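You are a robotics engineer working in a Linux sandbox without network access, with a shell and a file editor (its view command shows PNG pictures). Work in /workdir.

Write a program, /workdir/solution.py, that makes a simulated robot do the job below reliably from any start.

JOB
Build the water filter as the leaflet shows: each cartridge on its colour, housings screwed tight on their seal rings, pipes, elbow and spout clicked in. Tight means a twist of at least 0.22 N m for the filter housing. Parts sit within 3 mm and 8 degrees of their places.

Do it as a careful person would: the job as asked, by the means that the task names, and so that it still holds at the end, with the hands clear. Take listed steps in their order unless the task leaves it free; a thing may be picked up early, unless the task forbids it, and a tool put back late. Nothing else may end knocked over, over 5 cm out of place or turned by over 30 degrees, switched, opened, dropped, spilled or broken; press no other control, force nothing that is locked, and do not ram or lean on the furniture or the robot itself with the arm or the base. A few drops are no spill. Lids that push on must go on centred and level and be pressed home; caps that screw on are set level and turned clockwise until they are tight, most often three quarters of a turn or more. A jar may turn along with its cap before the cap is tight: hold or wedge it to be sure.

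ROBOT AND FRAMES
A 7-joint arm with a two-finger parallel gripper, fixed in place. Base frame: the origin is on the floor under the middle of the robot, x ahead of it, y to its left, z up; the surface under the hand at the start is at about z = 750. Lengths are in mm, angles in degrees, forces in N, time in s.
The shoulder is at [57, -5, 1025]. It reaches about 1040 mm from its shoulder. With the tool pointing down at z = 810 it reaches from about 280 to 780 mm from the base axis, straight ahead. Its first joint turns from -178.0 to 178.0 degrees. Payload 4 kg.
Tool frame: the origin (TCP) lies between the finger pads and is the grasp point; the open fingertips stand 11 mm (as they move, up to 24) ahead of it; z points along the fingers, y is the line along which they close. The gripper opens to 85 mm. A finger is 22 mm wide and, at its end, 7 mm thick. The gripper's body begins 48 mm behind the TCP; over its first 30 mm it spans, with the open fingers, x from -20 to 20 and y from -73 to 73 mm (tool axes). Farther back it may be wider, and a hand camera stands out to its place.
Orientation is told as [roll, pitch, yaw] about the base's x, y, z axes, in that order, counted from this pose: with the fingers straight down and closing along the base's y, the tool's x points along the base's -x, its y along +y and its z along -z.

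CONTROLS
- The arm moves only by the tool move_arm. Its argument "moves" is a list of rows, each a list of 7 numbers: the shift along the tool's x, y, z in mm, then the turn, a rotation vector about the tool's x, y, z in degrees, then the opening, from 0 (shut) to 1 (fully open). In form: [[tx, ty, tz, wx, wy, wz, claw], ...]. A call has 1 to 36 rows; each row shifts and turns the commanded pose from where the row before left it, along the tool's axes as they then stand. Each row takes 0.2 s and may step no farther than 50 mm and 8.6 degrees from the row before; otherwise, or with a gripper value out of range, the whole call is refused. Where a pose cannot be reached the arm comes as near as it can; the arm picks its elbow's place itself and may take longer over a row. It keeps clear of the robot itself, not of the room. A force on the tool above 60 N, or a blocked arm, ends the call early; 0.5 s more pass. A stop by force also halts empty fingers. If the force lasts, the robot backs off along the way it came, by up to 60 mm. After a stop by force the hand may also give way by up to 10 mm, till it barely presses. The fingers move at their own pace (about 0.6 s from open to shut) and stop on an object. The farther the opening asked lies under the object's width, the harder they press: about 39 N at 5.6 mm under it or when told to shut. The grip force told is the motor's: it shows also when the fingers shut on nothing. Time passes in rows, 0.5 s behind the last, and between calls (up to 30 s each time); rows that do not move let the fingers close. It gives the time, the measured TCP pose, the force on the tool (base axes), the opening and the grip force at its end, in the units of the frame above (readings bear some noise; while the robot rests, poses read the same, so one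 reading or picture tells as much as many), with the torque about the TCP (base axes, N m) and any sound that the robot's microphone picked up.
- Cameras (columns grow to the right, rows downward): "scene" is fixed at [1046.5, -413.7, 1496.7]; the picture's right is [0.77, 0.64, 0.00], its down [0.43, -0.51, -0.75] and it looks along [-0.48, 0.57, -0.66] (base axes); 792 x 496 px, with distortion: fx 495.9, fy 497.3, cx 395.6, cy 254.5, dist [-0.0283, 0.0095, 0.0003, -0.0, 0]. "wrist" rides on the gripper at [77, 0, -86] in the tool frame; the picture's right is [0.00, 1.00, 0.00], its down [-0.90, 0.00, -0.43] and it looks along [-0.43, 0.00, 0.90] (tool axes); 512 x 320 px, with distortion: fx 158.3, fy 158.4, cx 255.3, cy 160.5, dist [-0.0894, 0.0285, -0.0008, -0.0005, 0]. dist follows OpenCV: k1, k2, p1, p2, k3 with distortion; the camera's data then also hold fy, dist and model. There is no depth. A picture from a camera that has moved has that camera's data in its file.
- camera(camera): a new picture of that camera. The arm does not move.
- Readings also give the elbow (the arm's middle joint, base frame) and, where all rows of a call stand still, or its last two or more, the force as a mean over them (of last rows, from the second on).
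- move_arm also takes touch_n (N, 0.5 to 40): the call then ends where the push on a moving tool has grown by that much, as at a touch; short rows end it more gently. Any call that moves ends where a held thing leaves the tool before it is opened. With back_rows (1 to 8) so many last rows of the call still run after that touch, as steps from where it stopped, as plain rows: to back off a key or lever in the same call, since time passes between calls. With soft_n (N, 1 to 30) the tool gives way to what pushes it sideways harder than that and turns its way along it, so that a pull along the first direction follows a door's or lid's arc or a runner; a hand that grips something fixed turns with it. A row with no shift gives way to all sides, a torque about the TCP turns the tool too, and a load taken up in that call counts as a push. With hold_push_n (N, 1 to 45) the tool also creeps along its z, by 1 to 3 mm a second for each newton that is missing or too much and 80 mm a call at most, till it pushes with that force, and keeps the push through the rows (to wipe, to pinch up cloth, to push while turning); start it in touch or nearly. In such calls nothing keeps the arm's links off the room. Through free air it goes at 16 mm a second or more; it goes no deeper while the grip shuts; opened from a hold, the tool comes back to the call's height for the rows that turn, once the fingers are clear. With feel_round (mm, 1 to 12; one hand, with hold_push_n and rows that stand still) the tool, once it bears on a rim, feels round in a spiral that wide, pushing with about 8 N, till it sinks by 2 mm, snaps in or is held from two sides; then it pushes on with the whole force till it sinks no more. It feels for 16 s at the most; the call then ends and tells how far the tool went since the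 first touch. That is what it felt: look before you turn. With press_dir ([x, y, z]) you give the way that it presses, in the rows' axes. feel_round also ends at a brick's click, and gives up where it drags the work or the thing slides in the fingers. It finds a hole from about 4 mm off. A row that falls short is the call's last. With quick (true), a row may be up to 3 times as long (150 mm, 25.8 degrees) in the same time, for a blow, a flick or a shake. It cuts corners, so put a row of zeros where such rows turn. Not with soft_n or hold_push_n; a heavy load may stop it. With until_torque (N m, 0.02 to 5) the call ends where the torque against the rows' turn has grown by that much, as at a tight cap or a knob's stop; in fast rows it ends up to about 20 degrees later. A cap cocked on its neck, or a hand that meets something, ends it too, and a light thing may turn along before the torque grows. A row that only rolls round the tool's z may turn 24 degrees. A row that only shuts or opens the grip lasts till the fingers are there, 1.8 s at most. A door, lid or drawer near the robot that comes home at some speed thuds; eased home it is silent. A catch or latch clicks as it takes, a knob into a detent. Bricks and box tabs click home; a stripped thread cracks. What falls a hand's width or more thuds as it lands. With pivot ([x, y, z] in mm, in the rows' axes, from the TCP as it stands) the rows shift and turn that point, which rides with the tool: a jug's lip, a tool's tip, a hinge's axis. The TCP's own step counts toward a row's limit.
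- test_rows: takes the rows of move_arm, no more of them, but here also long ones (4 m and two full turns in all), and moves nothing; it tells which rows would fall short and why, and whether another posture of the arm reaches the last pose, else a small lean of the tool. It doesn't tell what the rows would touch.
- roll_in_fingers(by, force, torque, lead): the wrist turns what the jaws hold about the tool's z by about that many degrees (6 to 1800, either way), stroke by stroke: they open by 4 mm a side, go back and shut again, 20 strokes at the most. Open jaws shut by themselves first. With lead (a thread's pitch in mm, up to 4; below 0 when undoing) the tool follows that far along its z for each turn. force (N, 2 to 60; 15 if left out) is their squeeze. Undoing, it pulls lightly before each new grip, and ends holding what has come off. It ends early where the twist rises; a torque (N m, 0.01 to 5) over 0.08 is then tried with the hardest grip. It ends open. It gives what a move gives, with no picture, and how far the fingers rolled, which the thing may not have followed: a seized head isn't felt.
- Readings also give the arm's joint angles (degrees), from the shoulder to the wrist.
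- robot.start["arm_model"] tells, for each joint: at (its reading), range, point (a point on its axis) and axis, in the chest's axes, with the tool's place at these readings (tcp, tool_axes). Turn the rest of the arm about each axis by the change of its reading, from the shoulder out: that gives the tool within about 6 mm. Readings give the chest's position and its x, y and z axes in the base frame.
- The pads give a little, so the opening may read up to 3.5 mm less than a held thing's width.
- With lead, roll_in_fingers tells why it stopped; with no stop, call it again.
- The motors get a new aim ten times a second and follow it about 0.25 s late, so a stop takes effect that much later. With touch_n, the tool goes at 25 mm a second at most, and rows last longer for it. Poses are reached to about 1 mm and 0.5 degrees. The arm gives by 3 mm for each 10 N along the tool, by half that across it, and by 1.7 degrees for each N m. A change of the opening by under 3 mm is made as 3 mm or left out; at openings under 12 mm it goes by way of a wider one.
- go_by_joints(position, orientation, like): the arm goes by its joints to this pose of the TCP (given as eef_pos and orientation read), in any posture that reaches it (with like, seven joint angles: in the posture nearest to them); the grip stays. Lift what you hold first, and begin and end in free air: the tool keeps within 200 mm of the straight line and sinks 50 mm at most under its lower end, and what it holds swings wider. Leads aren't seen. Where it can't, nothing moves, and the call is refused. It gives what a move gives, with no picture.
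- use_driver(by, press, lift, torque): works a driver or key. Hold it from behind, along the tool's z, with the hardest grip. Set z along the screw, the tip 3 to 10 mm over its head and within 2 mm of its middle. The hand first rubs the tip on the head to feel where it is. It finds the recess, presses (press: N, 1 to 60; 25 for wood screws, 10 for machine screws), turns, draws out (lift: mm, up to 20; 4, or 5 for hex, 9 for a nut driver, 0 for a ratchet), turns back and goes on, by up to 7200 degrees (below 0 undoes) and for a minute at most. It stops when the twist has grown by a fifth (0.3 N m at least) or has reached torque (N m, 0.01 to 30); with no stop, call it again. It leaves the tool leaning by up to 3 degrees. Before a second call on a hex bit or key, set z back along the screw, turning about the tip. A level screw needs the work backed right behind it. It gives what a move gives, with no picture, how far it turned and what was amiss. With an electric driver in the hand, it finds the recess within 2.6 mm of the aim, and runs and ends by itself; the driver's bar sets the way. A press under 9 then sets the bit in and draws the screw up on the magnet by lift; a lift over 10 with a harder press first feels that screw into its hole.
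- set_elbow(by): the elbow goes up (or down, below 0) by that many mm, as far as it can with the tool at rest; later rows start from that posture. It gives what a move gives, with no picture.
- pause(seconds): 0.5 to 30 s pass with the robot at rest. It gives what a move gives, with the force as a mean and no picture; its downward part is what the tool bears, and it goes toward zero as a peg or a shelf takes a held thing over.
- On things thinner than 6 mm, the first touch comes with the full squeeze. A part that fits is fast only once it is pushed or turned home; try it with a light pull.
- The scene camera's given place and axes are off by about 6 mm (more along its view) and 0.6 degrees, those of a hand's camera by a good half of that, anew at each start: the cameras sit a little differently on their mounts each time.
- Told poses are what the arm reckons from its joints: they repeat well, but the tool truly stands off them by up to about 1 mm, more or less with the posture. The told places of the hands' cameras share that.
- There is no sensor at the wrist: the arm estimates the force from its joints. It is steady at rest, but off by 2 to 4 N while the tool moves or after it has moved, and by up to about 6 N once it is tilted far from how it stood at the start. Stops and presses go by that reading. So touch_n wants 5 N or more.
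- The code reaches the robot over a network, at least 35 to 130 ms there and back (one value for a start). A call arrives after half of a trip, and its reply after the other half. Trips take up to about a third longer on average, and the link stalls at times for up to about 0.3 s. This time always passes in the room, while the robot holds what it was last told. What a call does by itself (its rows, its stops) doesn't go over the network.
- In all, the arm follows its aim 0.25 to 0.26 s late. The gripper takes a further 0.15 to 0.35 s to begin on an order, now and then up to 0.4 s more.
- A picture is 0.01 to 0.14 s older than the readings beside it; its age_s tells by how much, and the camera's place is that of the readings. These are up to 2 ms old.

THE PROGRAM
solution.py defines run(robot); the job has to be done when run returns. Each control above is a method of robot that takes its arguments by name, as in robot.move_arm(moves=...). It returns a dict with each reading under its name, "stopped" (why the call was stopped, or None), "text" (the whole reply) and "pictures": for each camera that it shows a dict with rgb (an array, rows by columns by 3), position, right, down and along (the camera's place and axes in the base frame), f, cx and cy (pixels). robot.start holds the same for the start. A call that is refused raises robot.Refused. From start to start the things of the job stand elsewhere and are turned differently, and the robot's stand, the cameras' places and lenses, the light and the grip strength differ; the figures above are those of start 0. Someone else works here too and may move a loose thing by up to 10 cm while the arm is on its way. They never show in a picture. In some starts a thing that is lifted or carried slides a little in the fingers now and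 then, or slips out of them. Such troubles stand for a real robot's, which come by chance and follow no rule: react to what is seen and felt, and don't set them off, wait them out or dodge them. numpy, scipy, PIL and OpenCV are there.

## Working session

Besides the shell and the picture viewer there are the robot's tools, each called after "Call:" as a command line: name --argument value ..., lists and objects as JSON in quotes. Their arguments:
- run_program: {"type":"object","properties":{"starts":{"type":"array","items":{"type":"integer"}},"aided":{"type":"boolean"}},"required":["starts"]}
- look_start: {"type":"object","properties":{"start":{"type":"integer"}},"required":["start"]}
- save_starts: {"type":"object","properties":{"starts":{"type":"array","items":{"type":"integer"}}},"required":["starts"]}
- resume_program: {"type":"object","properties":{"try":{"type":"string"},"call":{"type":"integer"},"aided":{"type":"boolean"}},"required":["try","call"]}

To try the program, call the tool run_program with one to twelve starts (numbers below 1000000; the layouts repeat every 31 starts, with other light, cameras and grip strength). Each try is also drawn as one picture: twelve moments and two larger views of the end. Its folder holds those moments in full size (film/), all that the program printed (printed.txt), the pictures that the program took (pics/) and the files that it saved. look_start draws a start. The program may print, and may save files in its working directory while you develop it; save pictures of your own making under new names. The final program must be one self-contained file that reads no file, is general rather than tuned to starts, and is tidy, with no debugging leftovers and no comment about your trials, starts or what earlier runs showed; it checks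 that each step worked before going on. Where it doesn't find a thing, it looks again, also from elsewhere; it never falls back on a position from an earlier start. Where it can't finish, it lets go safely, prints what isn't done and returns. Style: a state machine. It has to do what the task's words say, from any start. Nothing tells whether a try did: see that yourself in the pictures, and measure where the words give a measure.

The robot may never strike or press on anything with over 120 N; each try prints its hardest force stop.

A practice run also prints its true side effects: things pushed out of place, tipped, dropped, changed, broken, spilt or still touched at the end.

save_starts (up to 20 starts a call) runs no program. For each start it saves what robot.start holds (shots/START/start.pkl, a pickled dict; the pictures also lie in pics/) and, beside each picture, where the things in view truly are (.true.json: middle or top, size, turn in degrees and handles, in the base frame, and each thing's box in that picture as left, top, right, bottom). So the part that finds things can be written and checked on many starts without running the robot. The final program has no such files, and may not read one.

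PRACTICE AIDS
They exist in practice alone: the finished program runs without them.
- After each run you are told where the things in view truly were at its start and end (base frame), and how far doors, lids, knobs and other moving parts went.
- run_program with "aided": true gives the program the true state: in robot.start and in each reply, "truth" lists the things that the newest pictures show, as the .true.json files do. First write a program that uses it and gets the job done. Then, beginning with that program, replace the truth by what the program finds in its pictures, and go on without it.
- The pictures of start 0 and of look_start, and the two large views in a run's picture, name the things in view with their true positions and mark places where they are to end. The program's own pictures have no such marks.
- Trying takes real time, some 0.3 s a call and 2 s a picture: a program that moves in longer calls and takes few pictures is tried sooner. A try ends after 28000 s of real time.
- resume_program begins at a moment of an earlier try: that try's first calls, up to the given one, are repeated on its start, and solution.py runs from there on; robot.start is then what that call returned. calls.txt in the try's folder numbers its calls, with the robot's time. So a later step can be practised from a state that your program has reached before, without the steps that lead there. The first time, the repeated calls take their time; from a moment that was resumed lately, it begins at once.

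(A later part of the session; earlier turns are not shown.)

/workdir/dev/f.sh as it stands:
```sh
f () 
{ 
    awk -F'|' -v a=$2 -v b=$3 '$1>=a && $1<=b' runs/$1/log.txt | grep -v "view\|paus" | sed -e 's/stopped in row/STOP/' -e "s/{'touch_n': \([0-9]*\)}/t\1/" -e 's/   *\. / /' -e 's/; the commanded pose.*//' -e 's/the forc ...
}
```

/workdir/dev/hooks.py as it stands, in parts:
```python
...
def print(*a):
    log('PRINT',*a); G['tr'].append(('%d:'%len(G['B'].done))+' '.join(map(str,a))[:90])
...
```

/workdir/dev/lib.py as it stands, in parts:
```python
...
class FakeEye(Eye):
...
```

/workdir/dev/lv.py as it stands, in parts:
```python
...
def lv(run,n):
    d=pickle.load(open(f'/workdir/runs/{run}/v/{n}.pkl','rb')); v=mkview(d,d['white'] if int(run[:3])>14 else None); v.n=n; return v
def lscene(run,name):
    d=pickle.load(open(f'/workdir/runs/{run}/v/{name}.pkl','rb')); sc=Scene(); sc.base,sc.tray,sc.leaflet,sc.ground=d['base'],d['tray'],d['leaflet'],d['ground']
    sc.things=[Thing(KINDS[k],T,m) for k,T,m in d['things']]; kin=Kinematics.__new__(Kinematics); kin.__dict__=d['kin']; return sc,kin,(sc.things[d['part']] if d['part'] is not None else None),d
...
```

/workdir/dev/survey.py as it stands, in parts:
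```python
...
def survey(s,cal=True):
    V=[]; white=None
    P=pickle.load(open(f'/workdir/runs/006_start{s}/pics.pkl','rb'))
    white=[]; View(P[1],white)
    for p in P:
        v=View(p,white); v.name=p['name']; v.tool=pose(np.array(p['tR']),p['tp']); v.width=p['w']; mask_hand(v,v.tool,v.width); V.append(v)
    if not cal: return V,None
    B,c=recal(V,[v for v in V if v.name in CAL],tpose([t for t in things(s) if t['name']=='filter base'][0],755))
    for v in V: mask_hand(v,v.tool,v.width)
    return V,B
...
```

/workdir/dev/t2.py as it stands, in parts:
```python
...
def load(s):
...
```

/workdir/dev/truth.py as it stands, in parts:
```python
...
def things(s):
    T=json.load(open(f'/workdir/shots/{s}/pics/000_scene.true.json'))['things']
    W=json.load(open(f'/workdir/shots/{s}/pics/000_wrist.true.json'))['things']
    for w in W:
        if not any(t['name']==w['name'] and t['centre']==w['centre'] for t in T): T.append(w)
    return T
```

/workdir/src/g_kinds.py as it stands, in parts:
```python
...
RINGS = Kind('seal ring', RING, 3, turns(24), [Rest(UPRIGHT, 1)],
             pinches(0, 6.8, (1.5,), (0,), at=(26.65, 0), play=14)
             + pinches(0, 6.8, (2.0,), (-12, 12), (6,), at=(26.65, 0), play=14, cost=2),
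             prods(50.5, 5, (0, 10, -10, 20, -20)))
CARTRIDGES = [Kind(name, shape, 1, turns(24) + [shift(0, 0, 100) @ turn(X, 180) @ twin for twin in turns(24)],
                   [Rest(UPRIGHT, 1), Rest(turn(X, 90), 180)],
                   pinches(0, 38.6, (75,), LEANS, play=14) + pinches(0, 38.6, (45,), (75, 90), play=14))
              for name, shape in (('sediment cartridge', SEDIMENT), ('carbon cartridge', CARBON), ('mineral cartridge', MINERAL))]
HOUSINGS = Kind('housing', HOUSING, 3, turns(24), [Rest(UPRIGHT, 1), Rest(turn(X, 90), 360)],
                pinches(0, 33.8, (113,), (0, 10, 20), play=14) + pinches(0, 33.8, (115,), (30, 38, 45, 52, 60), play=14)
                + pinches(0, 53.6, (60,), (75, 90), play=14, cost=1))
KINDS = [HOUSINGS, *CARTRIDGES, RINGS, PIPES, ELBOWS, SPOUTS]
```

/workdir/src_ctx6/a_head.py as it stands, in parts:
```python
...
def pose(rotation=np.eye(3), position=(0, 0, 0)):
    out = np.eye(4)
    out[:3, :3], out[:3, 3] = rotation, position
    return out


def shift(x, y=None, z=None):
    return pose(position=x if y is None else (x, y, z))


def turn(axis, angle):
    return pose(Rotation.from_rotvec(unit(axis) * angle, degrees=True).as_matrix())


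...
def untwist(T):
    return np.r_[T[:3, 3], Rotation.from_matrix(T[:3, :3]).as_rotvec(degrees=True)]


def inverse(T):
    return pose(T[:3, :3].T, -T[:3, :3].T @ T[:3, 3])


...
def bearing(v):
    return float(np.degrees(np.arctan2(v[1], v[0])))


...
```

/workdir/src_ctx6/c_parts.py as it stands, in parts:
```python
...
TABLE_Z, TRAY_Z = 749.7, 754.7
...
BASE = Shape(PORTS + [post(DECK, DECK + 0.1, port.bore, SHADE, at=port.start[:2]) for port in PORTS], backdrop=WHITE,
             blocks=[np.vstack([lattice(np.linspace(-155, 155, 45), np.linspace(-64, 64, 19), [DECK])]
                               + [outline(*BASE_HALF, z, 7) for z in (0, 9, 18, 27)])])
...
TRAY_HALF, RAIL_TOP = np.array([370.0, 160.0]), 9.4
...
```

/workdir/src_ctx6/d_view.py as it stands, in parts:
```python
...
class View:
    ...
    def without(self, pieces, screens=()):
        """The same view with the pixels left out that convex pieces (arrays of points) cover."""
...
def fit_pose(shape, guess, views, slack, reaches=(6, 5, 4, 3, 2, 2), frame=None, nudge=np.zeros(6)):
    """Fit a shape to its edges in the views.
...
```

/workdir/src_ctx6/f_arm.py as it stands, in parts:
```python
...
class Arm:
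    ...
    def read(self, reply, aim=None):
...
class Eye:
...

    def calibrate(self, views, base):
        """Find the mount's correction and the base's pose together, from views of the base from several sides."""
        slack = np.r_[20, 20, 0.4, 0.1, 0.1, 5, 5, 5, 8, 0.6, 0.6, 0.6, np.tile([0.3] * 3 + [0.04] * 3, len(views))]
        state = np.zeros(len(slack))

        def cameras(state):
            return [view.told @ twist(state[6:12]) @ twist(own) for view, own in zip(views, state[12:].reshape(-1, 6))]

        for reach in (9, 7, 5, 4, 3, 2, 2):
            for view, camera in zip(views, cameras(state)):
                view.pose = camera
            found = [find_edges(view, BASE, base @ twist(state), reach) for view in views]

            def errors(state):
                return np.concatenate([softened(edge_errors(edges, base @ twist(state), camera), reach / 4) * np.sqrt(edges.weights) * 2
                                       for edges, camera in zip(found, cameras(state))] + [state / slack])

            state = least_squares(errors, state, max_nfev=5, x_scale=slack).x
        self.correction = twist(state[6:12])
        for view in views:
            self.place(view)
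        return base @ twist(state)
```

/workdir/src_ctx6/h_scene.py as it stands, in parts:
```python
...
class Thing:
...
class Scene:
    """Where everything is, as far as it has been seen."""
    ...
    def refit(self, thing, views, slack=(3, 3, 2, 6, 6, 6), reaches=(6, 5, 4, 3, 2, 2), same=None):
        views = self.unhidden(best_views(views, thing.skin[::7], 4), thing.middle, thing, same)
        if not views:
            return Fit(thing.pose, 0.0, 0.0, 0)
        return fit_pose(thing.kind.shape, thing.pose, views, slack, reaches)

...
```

View /workdir/dev/z.png

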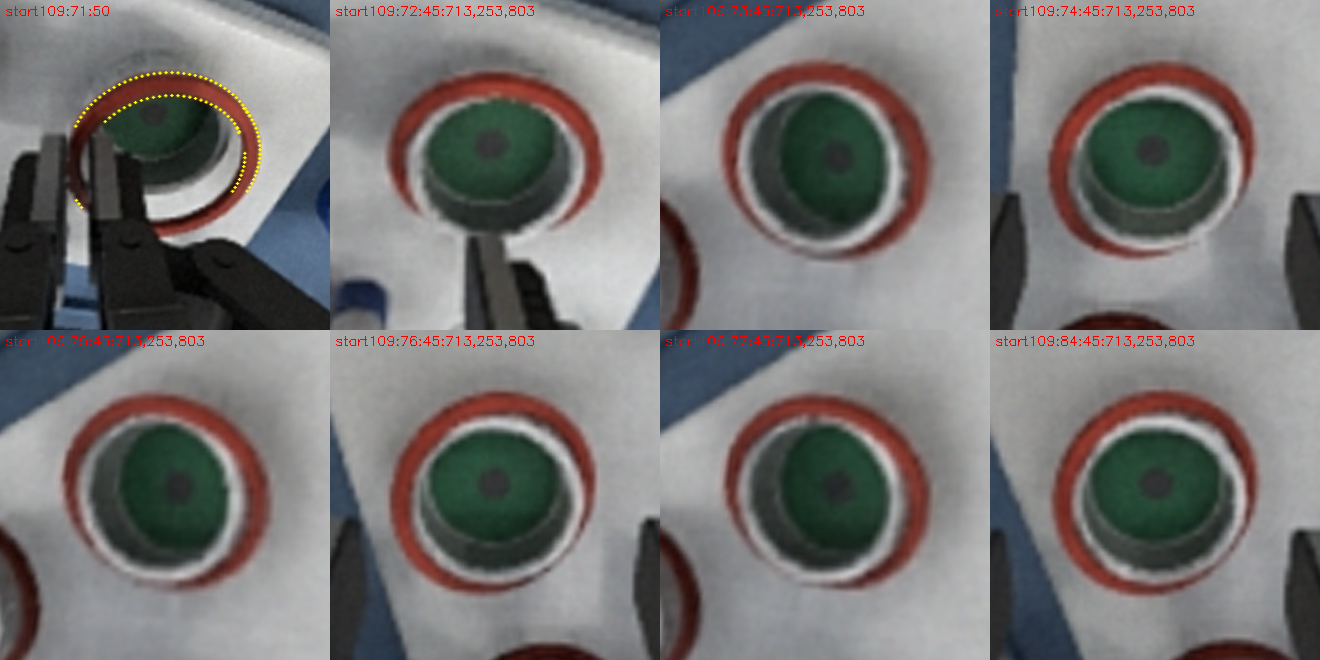

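```bash
cd /workdir && grep -v "   \. " runs/017_start98/log.txt | awk '/NEXT_STEP 6/{p=1} p' | awk '/view/{v=$3; next} {print "v" v, $0}' | grep -v "measure.*0.00/0\|search" | cut -c1-125 | head -75
```

```text
v 715|1153 NEXT_STEP 6 sediment cartridge real 1149
v 715|1153 LOCATE 6 sediment cartridge real 1150
v159 722|1163  measure sediment cartridge 1.00/166 moved [0.1 0.4 -2.0] at [261.1 399.7 802.6] up [0.0, 0.01, 1.0]
v159 722|1163 PLAN 6 sediment cartridge real 1157
v159 722|1163  plan sediment cartridge seat yaw 0 cost 0.0 w38 gc0.0 lean 0>0 r 477>598
v159 722|1163 PICK 6 sediment cartridge real 1157
v160 727|1169  measure sediment cartridge 0.99/258 moved [0.2 0.1 1.9] at [261.3 399.8 804.5] up [0.0, 0.0, 1.0]
v160 727|1169  near 1.00/92 [0.3 0.4 -0.3]
v160 732|1175 CARRY 6 sediment cartridge real 1169
v161 734|1176  inhand 0.91/91   [0.0 0.4 0.9 0.9 -0.1 0.1]
v161 737|1184 SEAT 6 sediment cartridge real 1177
v162 739|1185  inhand 0.89/93   [-0.7 0.1 0.4 0.2 1.2 0.1]
v162 739|1185  base 0.96/27 [-0.04, 0.16, -0.03, -0.0, 0.01, -0.02]
v163 742|1188  inhand 0.93/93   [-0.7 0.1 0.3 -0.0 0.8 0.1]
v163 742|1188  base 0.96/32 [-0.48, 0.2, -0.11, 0.01, 0.03, -0.0]
v163 755|1204 CHECK 6 sediment cartridge real 1206
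v165 760|1208  base 0.95/61 [0.15, 0.18, 0.1, -0.0, 0.0, -0.12]
v165 760|1208  atseat 0.88/138 [0.4 1.2 0.3 1.4 -0.1 -0.0]
v165 760|1208 NEXT_STEP 7 carbon cartridge real 1210
v165 760|1208 LOCATE 7 carbon cartridge real 1210
v167 767|1217  measure carbon cartridge 0.83/166 moved [0.0 0.1 -3.0] at [212.3 553.2 801.7] up [-0.0, 0.01, 1.0]
v167 767|1217 PLAN 7 carbon cartridge real 1217
v167 767|1217  plan carbon cartridge seat yaw -180 cost 0.0 w38 gc0.0 lean 0>0 r 592>608
v167 767|1217 PICK 7 carbon cartridge real 1217
v168 772|1223  measure carbon cartridge 0.81/260 moved [-0.0 -0.1 0.1] at [212.3 553.0 801.9] up [-0.0, 0.0, 1.0]
v168 772|1223  near 0.78/94 [-0.0 -0.1 0.1]
v168 777|1230 CARRY 7 carbon cartridge real 1226
v169 779|1231  inhand 0.71/96 loose 0.72  [-0.4 0.5 -0.7 0.5 0.0 -0.1]
v169 782|1240 SEAT 7 carbon cartridge real 1234
v170 784|1241  inhand 0.81/100 loose 0.82  [0.0 0.0 0.0 0.0 0.0 0.0]
v170 784|1241  base 0.91/25 [0.18, -0.06, 0.0, -0.0, 0.0, 0.0]
v171 787|1244  inhand 0.77/98 loose 0.77  [0.0 0.0 0.0 0.0 0.0 0.0]
v171 787|1244  base 0.96/24 [-0.06, -0.03, -0.02, 0.0, 0.0, -0.02]
v171 800|1261 CHECK 7 carbon cartridge real 1257
v173 805|1264  base 0.92/55 [-0.08, -0.16, 0.1, -0.01, -0.02, 0.1]
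v173 805|1264  atseat 0.74/134 [0.0 0.7 -0.9 0.5 0.5 -0.0]
v173 805|1264 NEXT_STEP 8 mineral cartridge real 1260
v173 805|1264 LOCATE 8 mineral cartridge real 1261
v175 812|1273  measure mineral cartridge 0.88/253 moved [0.7 0.7 0.2] at [169.9 455.6 802.1] up [-0.0, 0.0, 1.0]
v175 812|1273 PLAN 8 mineral cartridge real 1267
v175 812|1273  plan mineral cartridge seat yaw -14 cost 0.0 w38 gc0.0 lean 0>0 r 486>628
v175 812|1273 PICK 8 mineral cartridge real 1267
v176 817|1279  measure mineral cartridge 0.95/380 moved [-0.1 -0.1 0.1] at [169.8 455.5 802.2] up [-0.0, 0.0, 1.0]
v176 817|1279  near 0.97/129 [-0.1 -0.2 0.6]
v176 822|1286 CARRY 8 mineral cartridge real 1276
v177 824|1287  inhand 0.85/121   [0.5 0.4 -0.9 0.4 -0.5 -0.3]
v177 827|1296 SEAT 8 mineral cartridge real 1284
v178 829|1298  inhand 0.83/121   [0.1 0.1 -0.1 -0.0 -0.0 -0.0]
v178 829|1298  base 0.89/19 [0.07, -0.13, 0.02, -0.0, -0.0, -0.04]
v179 832|1300  inhand 0.83/121   [0.1 0.0 -0.1 0.1 -0.0 -0.0]
v179 832|1300  base 0.90/21 [0.27, 0.66, -0.06, -0.0, 0.0, -0.01]
v179 846|1318 CHECK 8 mineral cartridge real 1307
v181 851|1322  base 0.86/49 [0.17, -0.13, 0.07, -0.0, -0.0, -0.09]
v181 851|1322  atseat 0.91/237 [0.2 -0.2 -0.5 0.6 0.6 -0.0]
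v181 851|1322 NEXT_STEP 9 housing real 1311
v181 851|1322 LOCATE 9 housing real 1311
v183 858|1329  measure housing 0.98/169 moved [0.5 -0.5 -0.2] at [509.3 98.3 817.9] up [-0.0, 0.0, 1.0]
v183 858|1329 PLAN 9 housing real 1316
v183 858|1329  plan housing seat yaw 0 cost 0.0 w33 gc0.0 lean 0>0 r 518>600
v183 858|1329 PICK 9 housing real 1316
v184 862|1334  measure housing 1.00/237 moved [0.0 0.1 -0.0] at [509.4 98.3 817.9] up [-0.0, 0.0, 1.0]
v184 862|1334  near 1.00/68 [0.1 -0.1 -0.3]
v184 867|1340 CARRY 9 housing real 1324
v185 869|1342  inhand 0.94/71   [0.5 0.4 0.1 0.6 -0.2 -0.2]
v185 871|1347 SEAT 9 housing real 1329
v186 873|1348  inhand 1.00/71   [-0.3 0.0 0.3 -0.2 0.2 0.0]
v186 873|1348  base 0.88/12 [-0.65, 0.38, -0.06, 0.0, 0.01, 0.06]
v187 877|1354  inhand 0.96/73   [-0.1 0.0 0.0 0.0 0.9 0.0]
v187 877|1354  base 0.83/18 [-0.12, -0.12, -0.01, 0.0, 0.0, -0.06]
v188 880|1356  inhand 0.88/75   [0.0 -0.1 -0.1 0.2 0.8 0.0]
v188 880|1356  base 0.89/19 [0.14, -0.26, 0.01, 0.0, -0.0, -0.08]
v189 891|1374  inhand 0.84/75   [0.0 -0.1 -0.1 0.4 1.5 0.0]
v189 891|1374  base 1.00/19 [-0.08, -0.13, -0.0, 0.0, -0.0, -0.06]
v190 902|1391  inhand 0.82/75   [0.6 -0.0 0.0 1.4 1.8 -0.1]
v190 902|1391  base 0.99/19 [-1.34, 0.23, -0.19, 0.01, 0.05, 0.21]
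```

View /workdir/runs/017_start98/film.png

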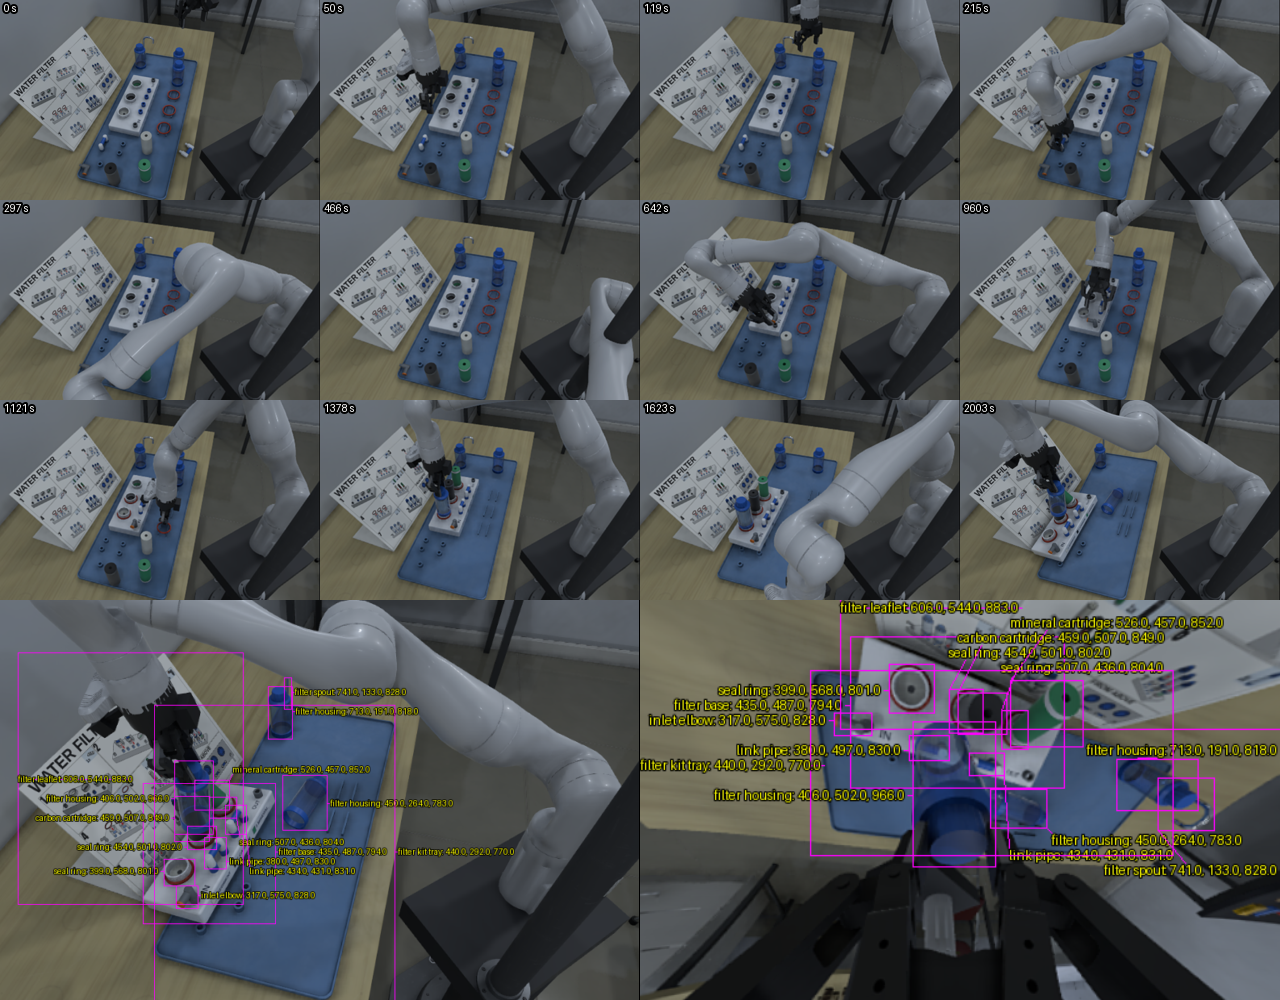

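```bash
cd /workdir && . dev/f.sh; f 017_start98 877 903 100; grep -n "RECOVER" runs/017_start98/log.txt | tail -8; f 017_start98 950 985 120
```

```text
877  inhand 0.96/73   [-0.1 0.0 0.0 0.0 0.9 0.0]
877  base 0.83/18 [-0.12, -0.12, -0.01, 0.0, 0.0, -0.06]
878 move 2 t9 p [437.3 410.8 950.8] F [0.5 1.1 -0.7] Mz 0.12 w 34.5   
880  inhand 0.88/75   [0.0 -0.1 -0.1 0.2 0.8 0.0]
880  base 0.89/19 [0.14, -0.26, 0.01, 0.0, -0.0, -0.08]
881 move 2 t9 p [437.7 411.5 945.1] F [0.2 0.6 -1.1] Mz 0.05 w 34.5   
883 move 3  p [438.0 411.8 941.4] F [-0.1 0.5 -0.2] Mz 0.17 w 34.5   
884 move 3  p [438.1 410.5 939.8] F [-0.8 -2.8 0.9] Mz 0.14 w 34.5   
885 move 3  p [438.1 410.5 939.8] F [-1.0 -3.9 5.3] Mz 0.15 w 34.5   
886 move 16  p [438.2 410.6 939.8] F [-1.8 -5.2 6.3] Mz 0.06 w 34.5   
887 move 16  p [438.2 410.7 939.8] F [-0.2 -2.3 6.9] Mz -0.06 w 34.5   
888 move 3  p [438.1 410.7 939.8] F [1.5 -1.4 1.0] Mz -0.04 w 34.5   
889 move 3  p [437.3 411.6 950.6] F [-0.4 0.1 -1.2] Mz 0.08 w 34.5   
891  inhand 0.84/75   [0.0 -0.1 -0.1 0.4 1.5 0.0]
891  base 1.00/19 [-0.08, -0.13, -0.0, 0.0, -0.0, -0.06]
892 move 2 t9 p [435.9 408.8 944.5] F [-0.7 0.0 -0.1] Mz 0.20 w 34.5   
894 move 3  p [435.8 408.9 942.8] F [-0.7 -0.1 1.9] Mz 0.19 w 34.5   
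895 move 3  p [435.8 408.8 942.7] F [-1.4 -1.1 7.2] Mz 0.19 w 34.5   
896 move 16  p [437.3 410.1 939.6] F [0.2 2.7 2.9] Mz -0.02 w 34.0   
897 move 3  p [437.3 410.1 939.6] F [-0.3 2.0 6.0] Mz -0.02 w 34.0   
898 move 16  p [437.3 410.1 939.5] F [-0.6 2.1 7.9] Mz 0.06 w 34.0   
899 move 3  p [437.2 410.1 939.6] F [1.6 2.9 2.1] Mz 0.09 w 34.0   
900 move 3  p [438.1 408.8 943.1] F [0.7 -1.0 -16.1] Mz 0.04 w 34.0   
902  inhand 0.82/75   [0.6 -0.0 0.0 1.4 1.8 -0.1]
902  base 0.99/19 [-1.34, 0.23, -0.19, 0.01, 0.05, 0.21]
903 move 2 t9 p [437.1 413.8 945.0] F [-0.9 -1.2 -15.6] Mz 0.01 w 34.5   
486:370|641 RECOVER 2 elbow real 627
556:425|721 RECOVER 2 elbow real 701
1271:959|1484 RECOVER 9 housing real 1554
1274:961|1487 PRINT RECOVER: the housing slipped out of the fingers
1275:961|1487 RECOVER 9 housing real 1562
1419:1077|1658 RECOVER 9 housing real 1738
1568:1196|1834 RECOVER 9 housing real 1917
950  inhand 0.78/68 loose 0.87  [0.6 -0.0 0.0 1.4 1.8 -0.1]
950  base 0.90/20 [-1.08, 0.22, -0.13, 0.01, 0.02, -0.04]
951 move 3 t9 p [429.9 424.3 946.0] F [-1.5 1.4 -10.1] Mz 0.13 w 34.0   
953 move 3  p [429.4 424.7 945.0] F [-2.2 3.2 -8.5] Mz 0.22 w 34.0   
954 move 3  p [428.3 425.4 943.2] F [-3.2 4.7 -6.5] Mz 0.01 w 34.0   
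955 move 3  p [428.0 425.7 942.3] F [-3.7 4.1 -3.3] Mz 0.08 w 34.0   
956 move 16  p [428.2 425.6 942.3] F [-5.0 3.5 -3.1] Mz 0.08 w 34.0   
957 move 16  p [428.8 426.0 942.5] F [-4.8 1.8 -3.2] Mz 0.12 w 34.0   
958 move 3  p [428.6 425.9 942.5] F [-1.8 3.8 -8.0] Mz 0.14 w 34.0   
959 move 2  p [430.4 423.5 947.1] F [0.2 -2.0 -16.1] Mz -0.02 w 34.0   
959 PRINT SEAT: the housing does not go into its seat
959 RECOVER 9 housing real 1554
960 move 4  p [429.0 425.4 977.0] F [0.2 -1.4 -16.5] Mz 0.01 w 35.2   
961 move 3  p [429.3 425.3 1040.5] F [0.0 1.0 0.8] Mz 0.08 w 23.7 STOP 3: the held thing left the tool
961 PRINT RECOVER: the housing slipped out of the fingers
961 RECOVER 9 housing real 1562
962 move 3  p [428.7 426.4 1064.6] F [-0.7 -0.1 -0.4] Mz 0.06 w 0.0   
962 SURVEY 9 housing real 1564
963 move 1  p [428.7 426.1 1065.8] F [-0.2 -0.3 -0.3] Mz 0.18 w 85.1   
964 move 8  p [135.9 447.4 976.6] F [1.1 0.1 0.6] Mz 0.14 w 85.1   
967 move 6  p [253.9 568.6 977.3] F [0.1 0.3 -0.1] Mz 0.21 w 85.1   
970 move 5  p [366.3 453.1 976.3] F [-1.3 0.9 -1.2] Mz -0.14 w 85.1   
973 move 6  p [247.0 332.2 977.0] F [-0.1 -0.5 1.1] Mz -0.20 w 85.1   
976 move 4  p [360.8 220.1 976.0] F [-0.4 0.7 0.5] Mz 0.00 w 85.1   
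979 move 6  p [481.3 339.6 977.0] F [-0.1 0.4 0.3] Mz 0.08 w 85.1   
982 move 5  p [599.8 224.8 977.0] F [0.5 -0.6 -0.1] Mz 0.06 w 85.1   
985 move 6  p [480.2 109.1 976.0] F [-0.3 0.4 1.2] Mz -0.02 w 85.1   
```

```bash
cd /workdir && . dev/f.sh; f 017_start98 352 425 130 | grep -v "paus\|search" | cut -c1-130 | awk 'NR<22 || /PRINT|measure/'; echo; n=$(grep "PRINT SCREW" runs/017_start115/log.txt | cut -d'|' -f1); f 017_start115 $((n-8)) $n 130; python3 - <<'EOF'
import pickle,numpy as np
for r in (115,109,98,119):
    o=[]
    for k in range(14):
        try: d=pickle.load(open(f'/workdir/runs/017_start{r}/v/step{k}.pkl','rb')); o.append('%.1f/%.2f'%(d['base'][2,3]-754.7,np.degrees(np.arccos(d['base'][2,2]))))
        except: pass
    print(r,*o)
EOF
```

```text
352 move 15  p [362.2 416.1 937.1] F [-1.2 0.2 1.4] Mz 0.08 w 37.3   
353 move 6 t15 p [361.8 415.7 854.7] F [-1.5 1.5 2.5] Mz 0.34 w 37.3   
353 SEAT 2 elbow real 582
355  inhand 0.79/87 loose 0.82  [0.0 0.0 0.0 0.0 0.0 0.0]
355  base 0.84/113 [0.04, -0.14, 0.26, 0.03, -0.07, 0.04]
356 move 2 t9 p [363.0 416.5 850.2] F [-1.1 0.5 2.4] Mz 0.14 w 37.3   
358  inhand 0.62/82 loose 0.80 SLID [6.2 1.1 -5.2 3.6 -10.2 1.1]
358  base 0.86/113 [-0.03, 0.18, 0.23, -0.01, 0.02, 0.03]
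359 move 3 t9 p [354.5 410.0 844.2] F [1.1 1.7 2.4] Mz 0.19 w 37.3   
361 move 3  p [354.5 410.0 844.1] F [0.6 2.1 8.3] Mz 0.18 w 37.3   
362 move 3  p [354.6 410.3 843.8] F [0.1 1.7 13.0] Mz 0.17 w 37.3   
363 move 16  p [354.8 410.5 840.5] F [0.2 2.9 7.7] Mz 0.08 w 37.3   
364 move 3  p [354.7 410.5 840.3] F [-0.5 1.9 12.7] Mz 0.07 w 37.3   
365 move 16  p [354.0 409.7 839.3] F [-0.7 0.1 12.8] Mz 0.00 w 37.3   
366 move 4  p [354.0 409.6 839.4] F [1.1 1.8 4.1] Mz 0.04 w 37.3   
367 move 2  p [353.4 409.2 847.3] F [-0.2 0.2 -0.5] Mz 0.09 w 37.3   
369  inhand 0.57/86 loose 0.84 SLID [-4.6 -0.6 5.1 -3.4 25.6 0.3]
369  base 0.91/110 [0.33, -0.11, -0.25, 0.02, -0.04, 0.02]
370 move 5 t9 p [360.7 414.1 840.8] F [-0.3 0.5 2.4] Mz -0.04 w 37.3   ['out of reach, approached as far as the arm can: row 4 (ro
370 PRINT SEAT: a move ended early: out of reach
370 RECOVER 2 elbow real 627
425  measure elbow 0.95/143 moved [-0.2 0.3 0.0] at [66.8 623.9 757.6] up [0.0, 1.0, -0.0]
425  measure spout 0.22/254 moved [0.3 1.7 -3.7] at [261.4 604.2 754.3] up [-0.99, -0.1, -0.01]
425 PRINT LOCATE: a spout is no longer where it was

783 move 3  p [702.4 327.7 929.8] F [5.5 1.8 0.2] Mz 0.24 w 34.3   
784 move 3  p [702.4 327.6 929.8] F [4.7 1.8 0.3] Mz 0.25 w 34.3   
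785 move 3  p [702.2 327.5 929.9] F [6.2 2.7 0.9] Mz 0.25 w 34.3   
786 move 3  p [702.3 327.6 929.8] F [3.8 0.5 2.5] Mz 0.32 w 34.3   
787 move 3  p [702.4 327.6 929.8] F [4.4 0.3 2.1] Mz 0.35 w 34.3   
788 move 3  p [702.3 327.7 929.8] F [6.1 2.7 2.2] Mz 0.25 w 34.3   
789 move 3  p [702.3 327.6 929.8] F [4.5 2.4 2.6] Mz 0.26 w 34.3   
790 move 1  p [702.3 327.7 929.7] F [-0.1 -2.0 1.7] Mz 0.16 w 46.2   
790  tight False
791 move 16 {'quick': False} p [704.7 313.1 928.1] F [-0.8 -1.5 0.2] Mz -0.04 w 46.2   
791 PRINT SCREW: a move ended early: out of reach
791 RECOVER 11 housing real 1447
115 -2.9/0.23 -2.6/0.27 -2.6/0.35 -2.4/0.38 -2.4/0.39 -2.7/0.26 -2.4/0.35 -2.4/0.34 -2.3/0.35 -2.1/0.34 -2.2/0.33 -2.4/0.26 -2.4/0.26 -1.2/0.39
109 -0.5/0.24 -0.2/0.35 -0.5/0.41 -0.5/0.40 0.1/0.45 -0.1/0.41
98 -1.9/0.15 -1.8/0.14 -1.8/0.30 -1.9/0.21 -1.6/0.23 -1.5/0.21 -1.7/0.25 -1.7/0.24 -1.6/0.25 0.9/0.33
119 -2.1/0.37 -1.7/0.37 -1.5/0.69 -1.3/0.59 -1.9/0.61 -2.1/0.61 -1.6/0.62 -1.7/0.61 -1.7/0.62 -1.6/0.62 -1.5/0.62 -1.4/0.64 -1.7/0.57
```

```bash
cd /workdir && cat > /tmp/t.py <<'EOF'
exec(open('/workdir/dev/lv.py').read().split("if __name__")[0])
import os
for run in sorted(glob.glob('runs/01[567]_start*')):
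    run=run[5:]
    try: sc,kin,_,d0=lscene(run,'step0')
    except: continue
    V=[lv(run,n) for n in range(2,17)]
    o={}
    for t in sc.things:
        if t.kind in (RINGS,HOUSINGS,*CARTRIDGES) and t.pose[2,2]>.95:
            T=t.pose.copy(); z0=TRAY_Z+(RAIL_TOP-0.4 if t.kind is RINGS else 0); T[2,3]=z0
            f=sc.refit(Thing(t.kind,T),V,(3,3,5,.2,.2,1),same=t)
            o.setdefault(t.kind.name[:4],[]).append(f.pose[2,3]-z0)
    print(run,'base %.1f'%(sc.base[2,3]-TRAY_Z),'mount',np.round(untwist(d0['correction']),1),*['%s %.1f'%(k,np.mean(o[k])) for k in sorted(o)])
EOF
python3 /tmp/t.py
```

```text
015_start34 base -0.1 mount [ 1.9  1.7  2.1  0.4 -0.4 -0. ] carb 1.4 hous 1.7 mine 0.9 seal 2.7 sedi 0.1
015_start37 base -3.0 mount [ 2.7  2.  -4.2 -0.3 -0.  -0.4] carb -9.1 hous -7.9 mine -9.2 seal -5.7 sedi -7.9
015_start53 base -1.3 mount [ 4.6  1.4 -0.7  0.4 -0.2 -0.2] carb -3.8 hous -2.1 mine -2.2 seal -2.0 sedi -1.2
016_start32 base -2.0 mount [-2.2  0.1 -3.2 -0.2  0.6  0.4] carb -7.3 hous -6.7 mine -4.1 seal -5.7 sedi -2.1
016_start36 base 0.7 mount [-2.4 -0.9  0.3  0.1  0.4 -0.2] carb 1.3 hous 1.9 mine 2.2 seal 2.8 sedi 2.0
016_start39 base -0.3 mount [-0.3  1.1  0.4  0.4 -0.6 -0.2] carb 0.1 hous 1.1 mine -1.5 seal 3.2 sedi 5.3
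016_start57 base -1.1 mount [ 2.1  0.5  1.4 -0.  -0.2 -0.2] carb -1.0 hous 0.0 mine -1.0 seal -0.7 sedi -0.6
017_start109 base -0.5 mount [ 1.9  0.1  5.  -0.1 -0.   0. ] carb 2.6 hous 4.6 mine 2.6 seal 4.7 sedi 3.2
017_start115 base -2.9 mount [ 2.9  3.1 -0.3  0.  -0.3  0.2] carb -5.9 hous -4.3 mine -6.0 seal -4.1 sedi -4.7
017_start119 base -2.1 mount [ 2.2  1.9 -1.2  0.3 -0.2  0.1] carb -4.1 hous -2.7 mine -4.4 seal -1.6 sedi -3.5
017_start98 base -1.9 mount [ 1.6  2.   9.4 -0.   0.1 -0.3] carb 3.4 hous 6.1 mine 3.5 seal 2.8 sedi 3.9
```

```bash
cd /workdir && sed -i "s/^    o={}/    o={}\n    for v in V: v.pose=v.told@d0['correction']/" /tmp/t.py && python3 /tmp/t.py
```

```text
015_start34 base -0.1 mount [ 1.9  1.7  2.1  0.4 -0.4 -0. ] carb -0.3 hous -0.1 mine -0.7 seal 1.0 sedi -0.6
015_start37 base -3.0 mount [ 2.7  2.  -4.2 -0.3 -0.  -0.4] carb -3.6 hous -2.6 mine -3.0 seal -1.1 sedi -2.9
015_start53 base -1.3 mount [ 4.6  1.4 -0.7  0.4 -0.2 -0.2] carb -2.7 hous -0.9 mine -1.6 seal -0.7 sedi -0.6
016_start32 base -2.0 mount [-2.2  0.1 -3.2 -0.2  0.6  0.4] carb -3.2 hous -4.1 mine -2.5 seal -0.7 sedi -2.0
016_start36 base 0.7 mount [-2.4 -0.9  0.3  0.1  0.4 -0.2] carb -0.1 hous 1.1 mine 0.3 seal 1.5 sedi 0.6
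016_start39 base -0.3 mount [-0.3  1.1  0.4  0.4 -0.6 -0.2] carb -0.9 hous 0.1 mine -0.2 seal 0.7 sedi -0.0
016_start57 base -1.1 mount [ 2.1  0.5  1.4 -0.  -0.2 -0.2] carb -2.1 hous -0.8 mine -1.4 seal -0.4 sedi -1.0
017_start109 base -0.5 mount [ 1.9  0.1  5.  -0.1 -0.   0. ] carb -1.4 hous -0.1 mine -0.4 seal 0.7 sedi -0.3
017_start115 base -2.9 mount [ 2.9  3.1 -0.3  0.  -0.3  0.2] carb -3.9 hous -2.8 mine -3.8 seal -1.2 sedi -2.8
017_start119 base -2.1 mount [ 2.2  1.9 -1.2  0.3 -0.2  0.1] carb -2.8 hous -1.5 mine -2.4 seal -0.0 sedi -1.8
017_start98 base -1.9 mount [ 1.6  2.   9.4 -0.   0.1 -0.3] carb -2.7 hous -1.6 mine -2.4 seal -1.0 sedi -2.0
```

```bash
cd /workdir && cat > /tmp/t.py <<'EOF'
exec(open('/workdir/dev/lv.py').read().split("if __name__")[0])
src=open('/workdir/src/f_arm.py').read()
import textwrap
cal=textwrap.dedent(src[src.index('    def calibrate'):])
SETS=eval(sys.argv[1])
for name,(zs,ts,vs,va) in SETS.items():
  ns=dict(globals()); exec(cal.replace('np.r_[20, 20, 0.4, 0.1, 0.1,',f'np.r_[20, 20, {zs}, {ts}, {ts},').replace('[0.3] * 3 + [0.04] * 3',f'[{vs}] * 3 + [{va}] * 3'),ns)
  R=[]
  for run in sorted(glob.glob('runs/01[567]_start*')):
    run=run[5:]
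    try: sc,kin,_,d0=lscene(run,'step0')
    except: continue
    V=[lv(run,n) for n in range(2,17)]; e=FakeEye()
    B=sc.base.copy(); B=shift(*B[:2,3],TRAY_Z)@turn(Z,bearing(B[:3,0]))
    B=ns['calibrate'](e,V,B); sc.base=B; tr=things(int(run.split('start')[1])%31); E=[]
    for t in sc.things:
        if t.kind in (RINGS,HOUSINGS,*CARTRIDGES) and t.pose[2,2]>.95:
            T=t.pose.copy(); z0=TRAY_Z+(RAIL_TOP-0.4 if t.kind is RINGS else 0); T[2,3]=z0
            f=sc.refit(Thing(t.kind,T),V,(3,3,5,.2,.2,1),same=t)
            c=min((np.array(x['centre'][:2]) for x in tr),key=lambda c:np.linalg.norm(c-f.pose[:2,3]))
            if np.linalg.norm(c-f.pose[:2,3])<6: E.append([*(f.pose[:2,3]-c),f.pose[2,3]-z0,t.kind is RINGS])
    E=np.array(E); b=[x for x in tr if x['name']=='filter base'][0]
    # consistency of later near views: base z found freely in seat views
    zs_=[]
    for n in range(17,140):
        try: d=pickle.load(open(f'/workdir/runs/{run}/v/{n}.pkl','rb'))
        except: break
        if d['state']=='seat' and len(zs_)<6:
            v=lv(run,n); v.pose=v.told@e.correction; s2=Scene(); s2.base=B; s2.things=[Thing(KINDS[kk],T) for kk,T in d['things']]; s2.things[d['part']].pose=v.tool@d['load'][1]
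            f=fit_pose(BASE,B,[v.without([p for t in s2.things for p in t.pieces])],[3,3,3,.1,.1,1]); zs_.append(untwist(inverse(B)@f.pose)[:3])
    R.append([np.linalg.norm(B[:2,3]-b['centre'][:2]),np.sqrt((E[:,:2]**2).sum(1).mean()),E[E[:,3]==0,2].mean(),E[E[:,3]==1,2].mean(),B[2,3]-TRAY_Z,np.mean(zs_,0)[2],np.sqrt((np.array(zs_)[:,:2]**2).sum(1).mean())])
  R=np.array(R); print(name,'[baseXY objXY objZ ringZ baseZ seatZ seatXY] mean',R.mean(0),'sd',R.std(0),flush=True)
EOF
(python3 /tmp/t.py "{'old':(.4,.1,.3,.04),'z':(.02,.1,.3,.04)}" > /tmp/a.txt & python3 /tmp/t.py "{'zt':(.02,.02,.3,.04),'ztv':(.02,.03,.5,.1)}" > /tmp/b.txt; wait; cat /tmp/a.txt /tmp/b.txt)
```

```text
Still running in the background as job /tmp/bash_jobs.1000/a927e7f76a58 (pid 6817).
```

```bash
cd /workdir && grep -v "   \. " runs/017_start119/log.txt | awk '/NEXT_STEP 12/{p=1} p' | awk '/view/{v=$3; next} {print "v" v, $0}' | grep -v "measure.*0.00/0\|search" | cut -c1-135 | head -64
```

```text
v 945|1337 NEXT_STEP 12 spout real 1409
v 945|1337 LOCATE 12 spout real 1409
v174 952|1344  measure spout 0.67/341 moved [-0.0 -0.6 -2.3] at [755.0 87.5 768.1] up [-0.85, -0.51, -0.09]
v174 952|1344 PLAN 12 spout real 1414
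v174 952|1344  plan spout park cost 12.9 w16 gc1.4 lean 0>0 r 700>672
v174 952|1344 PICK 12 spout real 1430
v175 958|1369  measure spout 0.69/569 moved [-0.5 -0.8 -1.2] at [754.4 86.8 766.9] up [-0.86, -0.49, -0.09]
v175 958|1369  near 0.74/233 [0.9 0.2 -0.4]
v175 963|1375 PRINT PICK: the fingers closed to 0 mm, not on the spout
v175 963|1375 RECOVER 12 spout real 1450
v175 964|1376 SURVEY 12 spout real 1452
v185 996|1410  base 0.86/143 [-0.11, 0.35, -0.23, 0.03, 0.09, -0.28]
v185 996|1410 NEXT_STEP 12 spout real 1476
v185 996|1410 LOCATE 12 spout real 1476
v187 1003|1418  measure spout 0.77/338 moved [-1.5 -1.1 -0.1] at [769.0 78.3 765.7] up [-0.94, -0.33, -0.08]
v187 1003|1418 PLAN 12 spout real 1481
v187 1003|1418  plan spout seat yaw 89 cost 9.3 w18 gc1.6 lean 52>44 r 819>549
v187 1003|1418 PICK 12 spout real 1488
v188 1009|1437  measure spout 0.65/494 moved [0.2 -0.7 -0.4] at [769.2 77.6 765.3] up [-0.94, -0.33, -0.08]
v188 1009|1437  near 0.63/153 [0.4 -0.4 -0.6]
v188 1014|1443 CARRY 12 spout real 1506
v189 1016|1444  inhand 0.47/85 loose 0.50  [-0.0 -0.0 -0.0 0.0 0.0 0.0]
v189 1020|1459 SEAT 12 spout real 1521
v190 1022|1460  inhand 0.68/89 loose 0.78  [-0.0 -0.0 -0.0 0.0 0.0 0.0]
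v190 1022|1460  base 0.93/70 [0.4, 0.95, 0.08, -0.01, 0.03, -0.06]
v191 1025|1463  inhand 0.70/89 loose 0.82  [-0.0 -0.0 -0.0 0.0 0.0 0.0]
v191 1025|1463  base 0.92/65 [0.19, -0.1, 0.26, -0.02, 0.04, -0.04]
v191 1041|1483 CHECK 12 spout real 1568
v193 1047|1494  base 1.00/60 [0.09, -0.17, 0.06, -0.0, -0.04, 0.14]
v193 1047|1494  atseat 0.53/227 [-0.1 -0.7 6.0 -0.9 1.2 87.9]
v193 1047|1494 PRESS 12 spout real 1575
v193 1050|1501 PRINT PRESS: a move ended early: stopped in row 3: the force on the tool changed by as much as was asked; the commanded 
v193 1050|1501 RECOVER 12 spout real 1581
v193 1051|1502 SURVEY 12 spout real 1583
v203 1082|1536  base 0.90/79 [-0.77, -0.57, -0.37, 0.03, 0.01, 0.05]
v203 1082|1536  measure spout 0.47/412 moved [0.9 1.8 -6.4] at [545.7 197.3 863.6] up [-0.08, 0.0, 1.0]
v203 1082|1536  atseat 0.23/290 [0.1 0.1 -4.0 -1.6 1.3 8.9]
v203 1082|1536  atseat 0.24/376 [-0.5 2.0 -4.1 0.6 0.5 42.4]
v203 1082|1536  atseat 0.61/390 [-0.4 0.1 3.5 -2.0 3.6 93.7]
v203 1082|1536  atseat 0.29/347 [-0.1 1.3 2.9 2.4 0.0 154.5]
v203 1082|1536  atseat 0.24/327 [-0.9 1.5 -1.1 1.6 1.4 164.6]
v203 1082|1536  atseat 0.28/290 [-0.3 1.3 -0.7 -1.0 -0.3 -130.3]
v203 1082|1536  atseat 0.25/312 [-0.2 0.1 -1.3 -2.9 -1.3 -66.4]
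v203 1082|1536  atseat 0.27/314 [-0.3 0.6 -0.9 -2.8 -0.8 -53.6]
v203 1082|1536 NEXT_STEP 12 spout real 1623
v203 1082|1536 CHECK 12 spout real 1624
v205 1088|1556  base 0.90/18 [0.2, -0.09, 0.01, 0.0, -0.01, -0.05]
v205 1088|1556  atseat 0.33/225 [0.3 1.0 2.4 -0.5 0.8 88.4]
v205 1088|1556 PRINT CHECK: the spout is not in its seat
v205 1088|1556 RECOVER 12 spout real 1636
v205 1089|1558 SURVEY 12 spout real 1638
v215 1120|1591  base 0.92/55 [-0.08, 0.12, -0.02, 0.0, 0.01, -0.04]
v215 1120|1591  measure spout 0.43/375 moved [0.7 1.5 -4.2] at [545.8 197.4 861.8] up [-0.07, 0.0, 1.0]
v215 1120|1591  atseat 0.23/335 [-0.3 0.5 -0.9 -1.7 1.3 -4.3]
v215 1120|1591  atseat 0.26/405 [-0.2 3.9 6.9 1.6 0.3 42.0]
v215 1120|1591  atseat 0.58/397 [-0.3 0.1 3.2 -2.1 3.6 93.5]
v215 1120|1591  atseat 0.31/344 [-0.3 1.5 1.5 2.5 -0.1 154.4]
v215 1120|1591  atseat 0.24/368 [-0.3 2.7 4.6 -1.1 1.6 -162.2]
v215 1120|1591  atseat 0.28/321 [-0.5 2.3 3.7 -0.8 1.4 -131.3]
v215 1120|1591  atseat 0.25/420 [0.1 1.9 6.6 -0.1 0.2 -87.9]
v215 1120|1591  atseat 0.23/320 [-0.4 1.4 -0.6 -2.0 -0.3 -54.6]
v215 1120|1591 NEXT_STEP 12 spout real 1676
v215 1120|1591 CHECK 12 spout real 1677
v217 1126|1612  base 0.88/11 [-0.06, -0.09, 0.01, -0.0, 0.01, -0.04]
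```

```bash
cd /workdir && cat /tmp/bash_jobs.1000/a927e7f76a58/std*; . dev/f.sh; f 017_start119 1025 1050 110; python3 dev/lv.py 4 017_start119:175 017_start119:189:70 017_start119:190:70 017_start119:192 017_start119:193 017_start119:204 017_start119:205 017_start119:200
```

```text
old [baseXY objXY objZ ringZ baseZ seatZ seatXY] mean [ 1.21  1.27 -0.48  0.6  -0.37  0.25  0.58] sd [0.41 0.32 0.37 0.37 0.1  0.19 0.21]
z [baseXY objXY objZ ringZ baseZ seatZ seatXY] mean [ 1.23  1.28 -0.12  0.86 -0.    0.2   0.62] sd [0.42 0.32 0.41 0.33 0.   0.2  0.24]
zt [baseXY objXY objZ ringZ baseZ seatZ seatXY] mean [ 1.13  1.28 -0.14  0.85 -0.    0.23  0.67] sd [0.39 0.32 0.41 0.34 0.   0.23 0.22]
ztv [baseXY objXY objZ ringZ baseZ seatZ seatXY] mean [ 1.05  1.29 -0.09  0.88 -0.    0.29  0.71] sd [0.43 0.3  0.34 0.36 0.   0.23 0.23]
1025  inhand 0.70/89 loose 0.82  [-0.0 -0.0 -0.0 0.0 0.0 0.0]
1025  base 0.92/65 [0.19, -0.1, 0.26, -0.02, 0.04, -0.04]
1026 move 2 t9 p [512.7 197.4 841.5] F [-2.4 -0.1 1.6] Mz 0.09 w 19.9   
1028 move 3  p [513.1 197.4 837.9] F [-2.1 -1.1 2.3] Mz 0.09 w 19.9   
1029 move 3  p [512.3 196.4 835.5] F [-3.8 -0.9 3.9] Mz 0.11 w 19.9   
1030 move 3  p [513.1 196.6 834.2] F [-4.4 -1.2 5.0] Mz 0.04 w 19.9   
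1031 move 3  p [513.4 197.5 833.6] F [-4.4 -1.1 9.1] Mz 0.05 w 19.9   
1032 move 3  p [513.5 197.5 832.2] F [-4.5 -0.9 11.2] Mz 0.16 w 19.9   
1033 move 3  p [513.6 197.7 831.9] F [-6.1 -1.9 16.3] Mz 0.18 w 19.9   
1034 move 3  p [513.6 197.8 831.5] F [-5.8 -0.9 19.4] Mz 0.09 w 19.9   
1035 move 3  p [514.2 198.0 828.7] F [-4.8 -0.7 20.6] Mz 0.15 w 19.9   
1036 move 3  p [514.1 198.2 827.5] F [-4.4 -1.3 23.1] Mz 0.27 w 19.9   
1037 move 3  p [514.2 198.2 827.0] F [-6.3 -2.4 27.9] Mz 0.28 w 19.9   
1038 move 6  p [514.0 198.0 827.7] F [1.7 2.9 6.3] Mz 0.00 w 19.9   
1039 move 3  p [513.9 197.6 828.0] F [0.9 2.3 3.2] Mz -0.06 w 19.9   
1040 move 1  p [513.8 197.5 828.0] F [-2.4 -0.6 1.2] Mz -0.05 w 39.6   
1041 move 4  p [491.4 174.1 859.4] F [-0.1 -1.1 2.3] Mz 0.18 w 39.6   
1041 CHECK 12 spout real 1568
1044 move 2  p [492.1 174.6 923.7] F [-0.3 0.6 0.1] Mz 0.06 w 39.6   
1045 move 34  p [520.1 113.4 927.5] F [0.2 0.3 0.4] Mz 0.04 w 39.6   
1047  base 1.00/60 [0.09, -0.17, 0.06, -0.0, -0.04, 0.14]
1047  atseat 0.53/227 [-0.1 -0.7 6.0 -0.9 1.2 87.9]
1047 PRESS 12 spout real 1575
1048 move 1  p [520.2 113.5 927.7] F [0.3 0.3 0.3] Mz 0.05 w 24.5   
1049 move 3  p [527.9 212.6 983.1] F [0.2 1.0 0.5] Mz 0.07 w 24.5   
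1050 move 5 t15 p [532.1 212.5 962.3] F [0.5 -1.5 0.6] Mz 0.16 w 24.5 STOP 3: touch
1050 PRINT PRESS: a move ended early: STOP 3: touch
1050 RECOVER 12 spout real 1581
```

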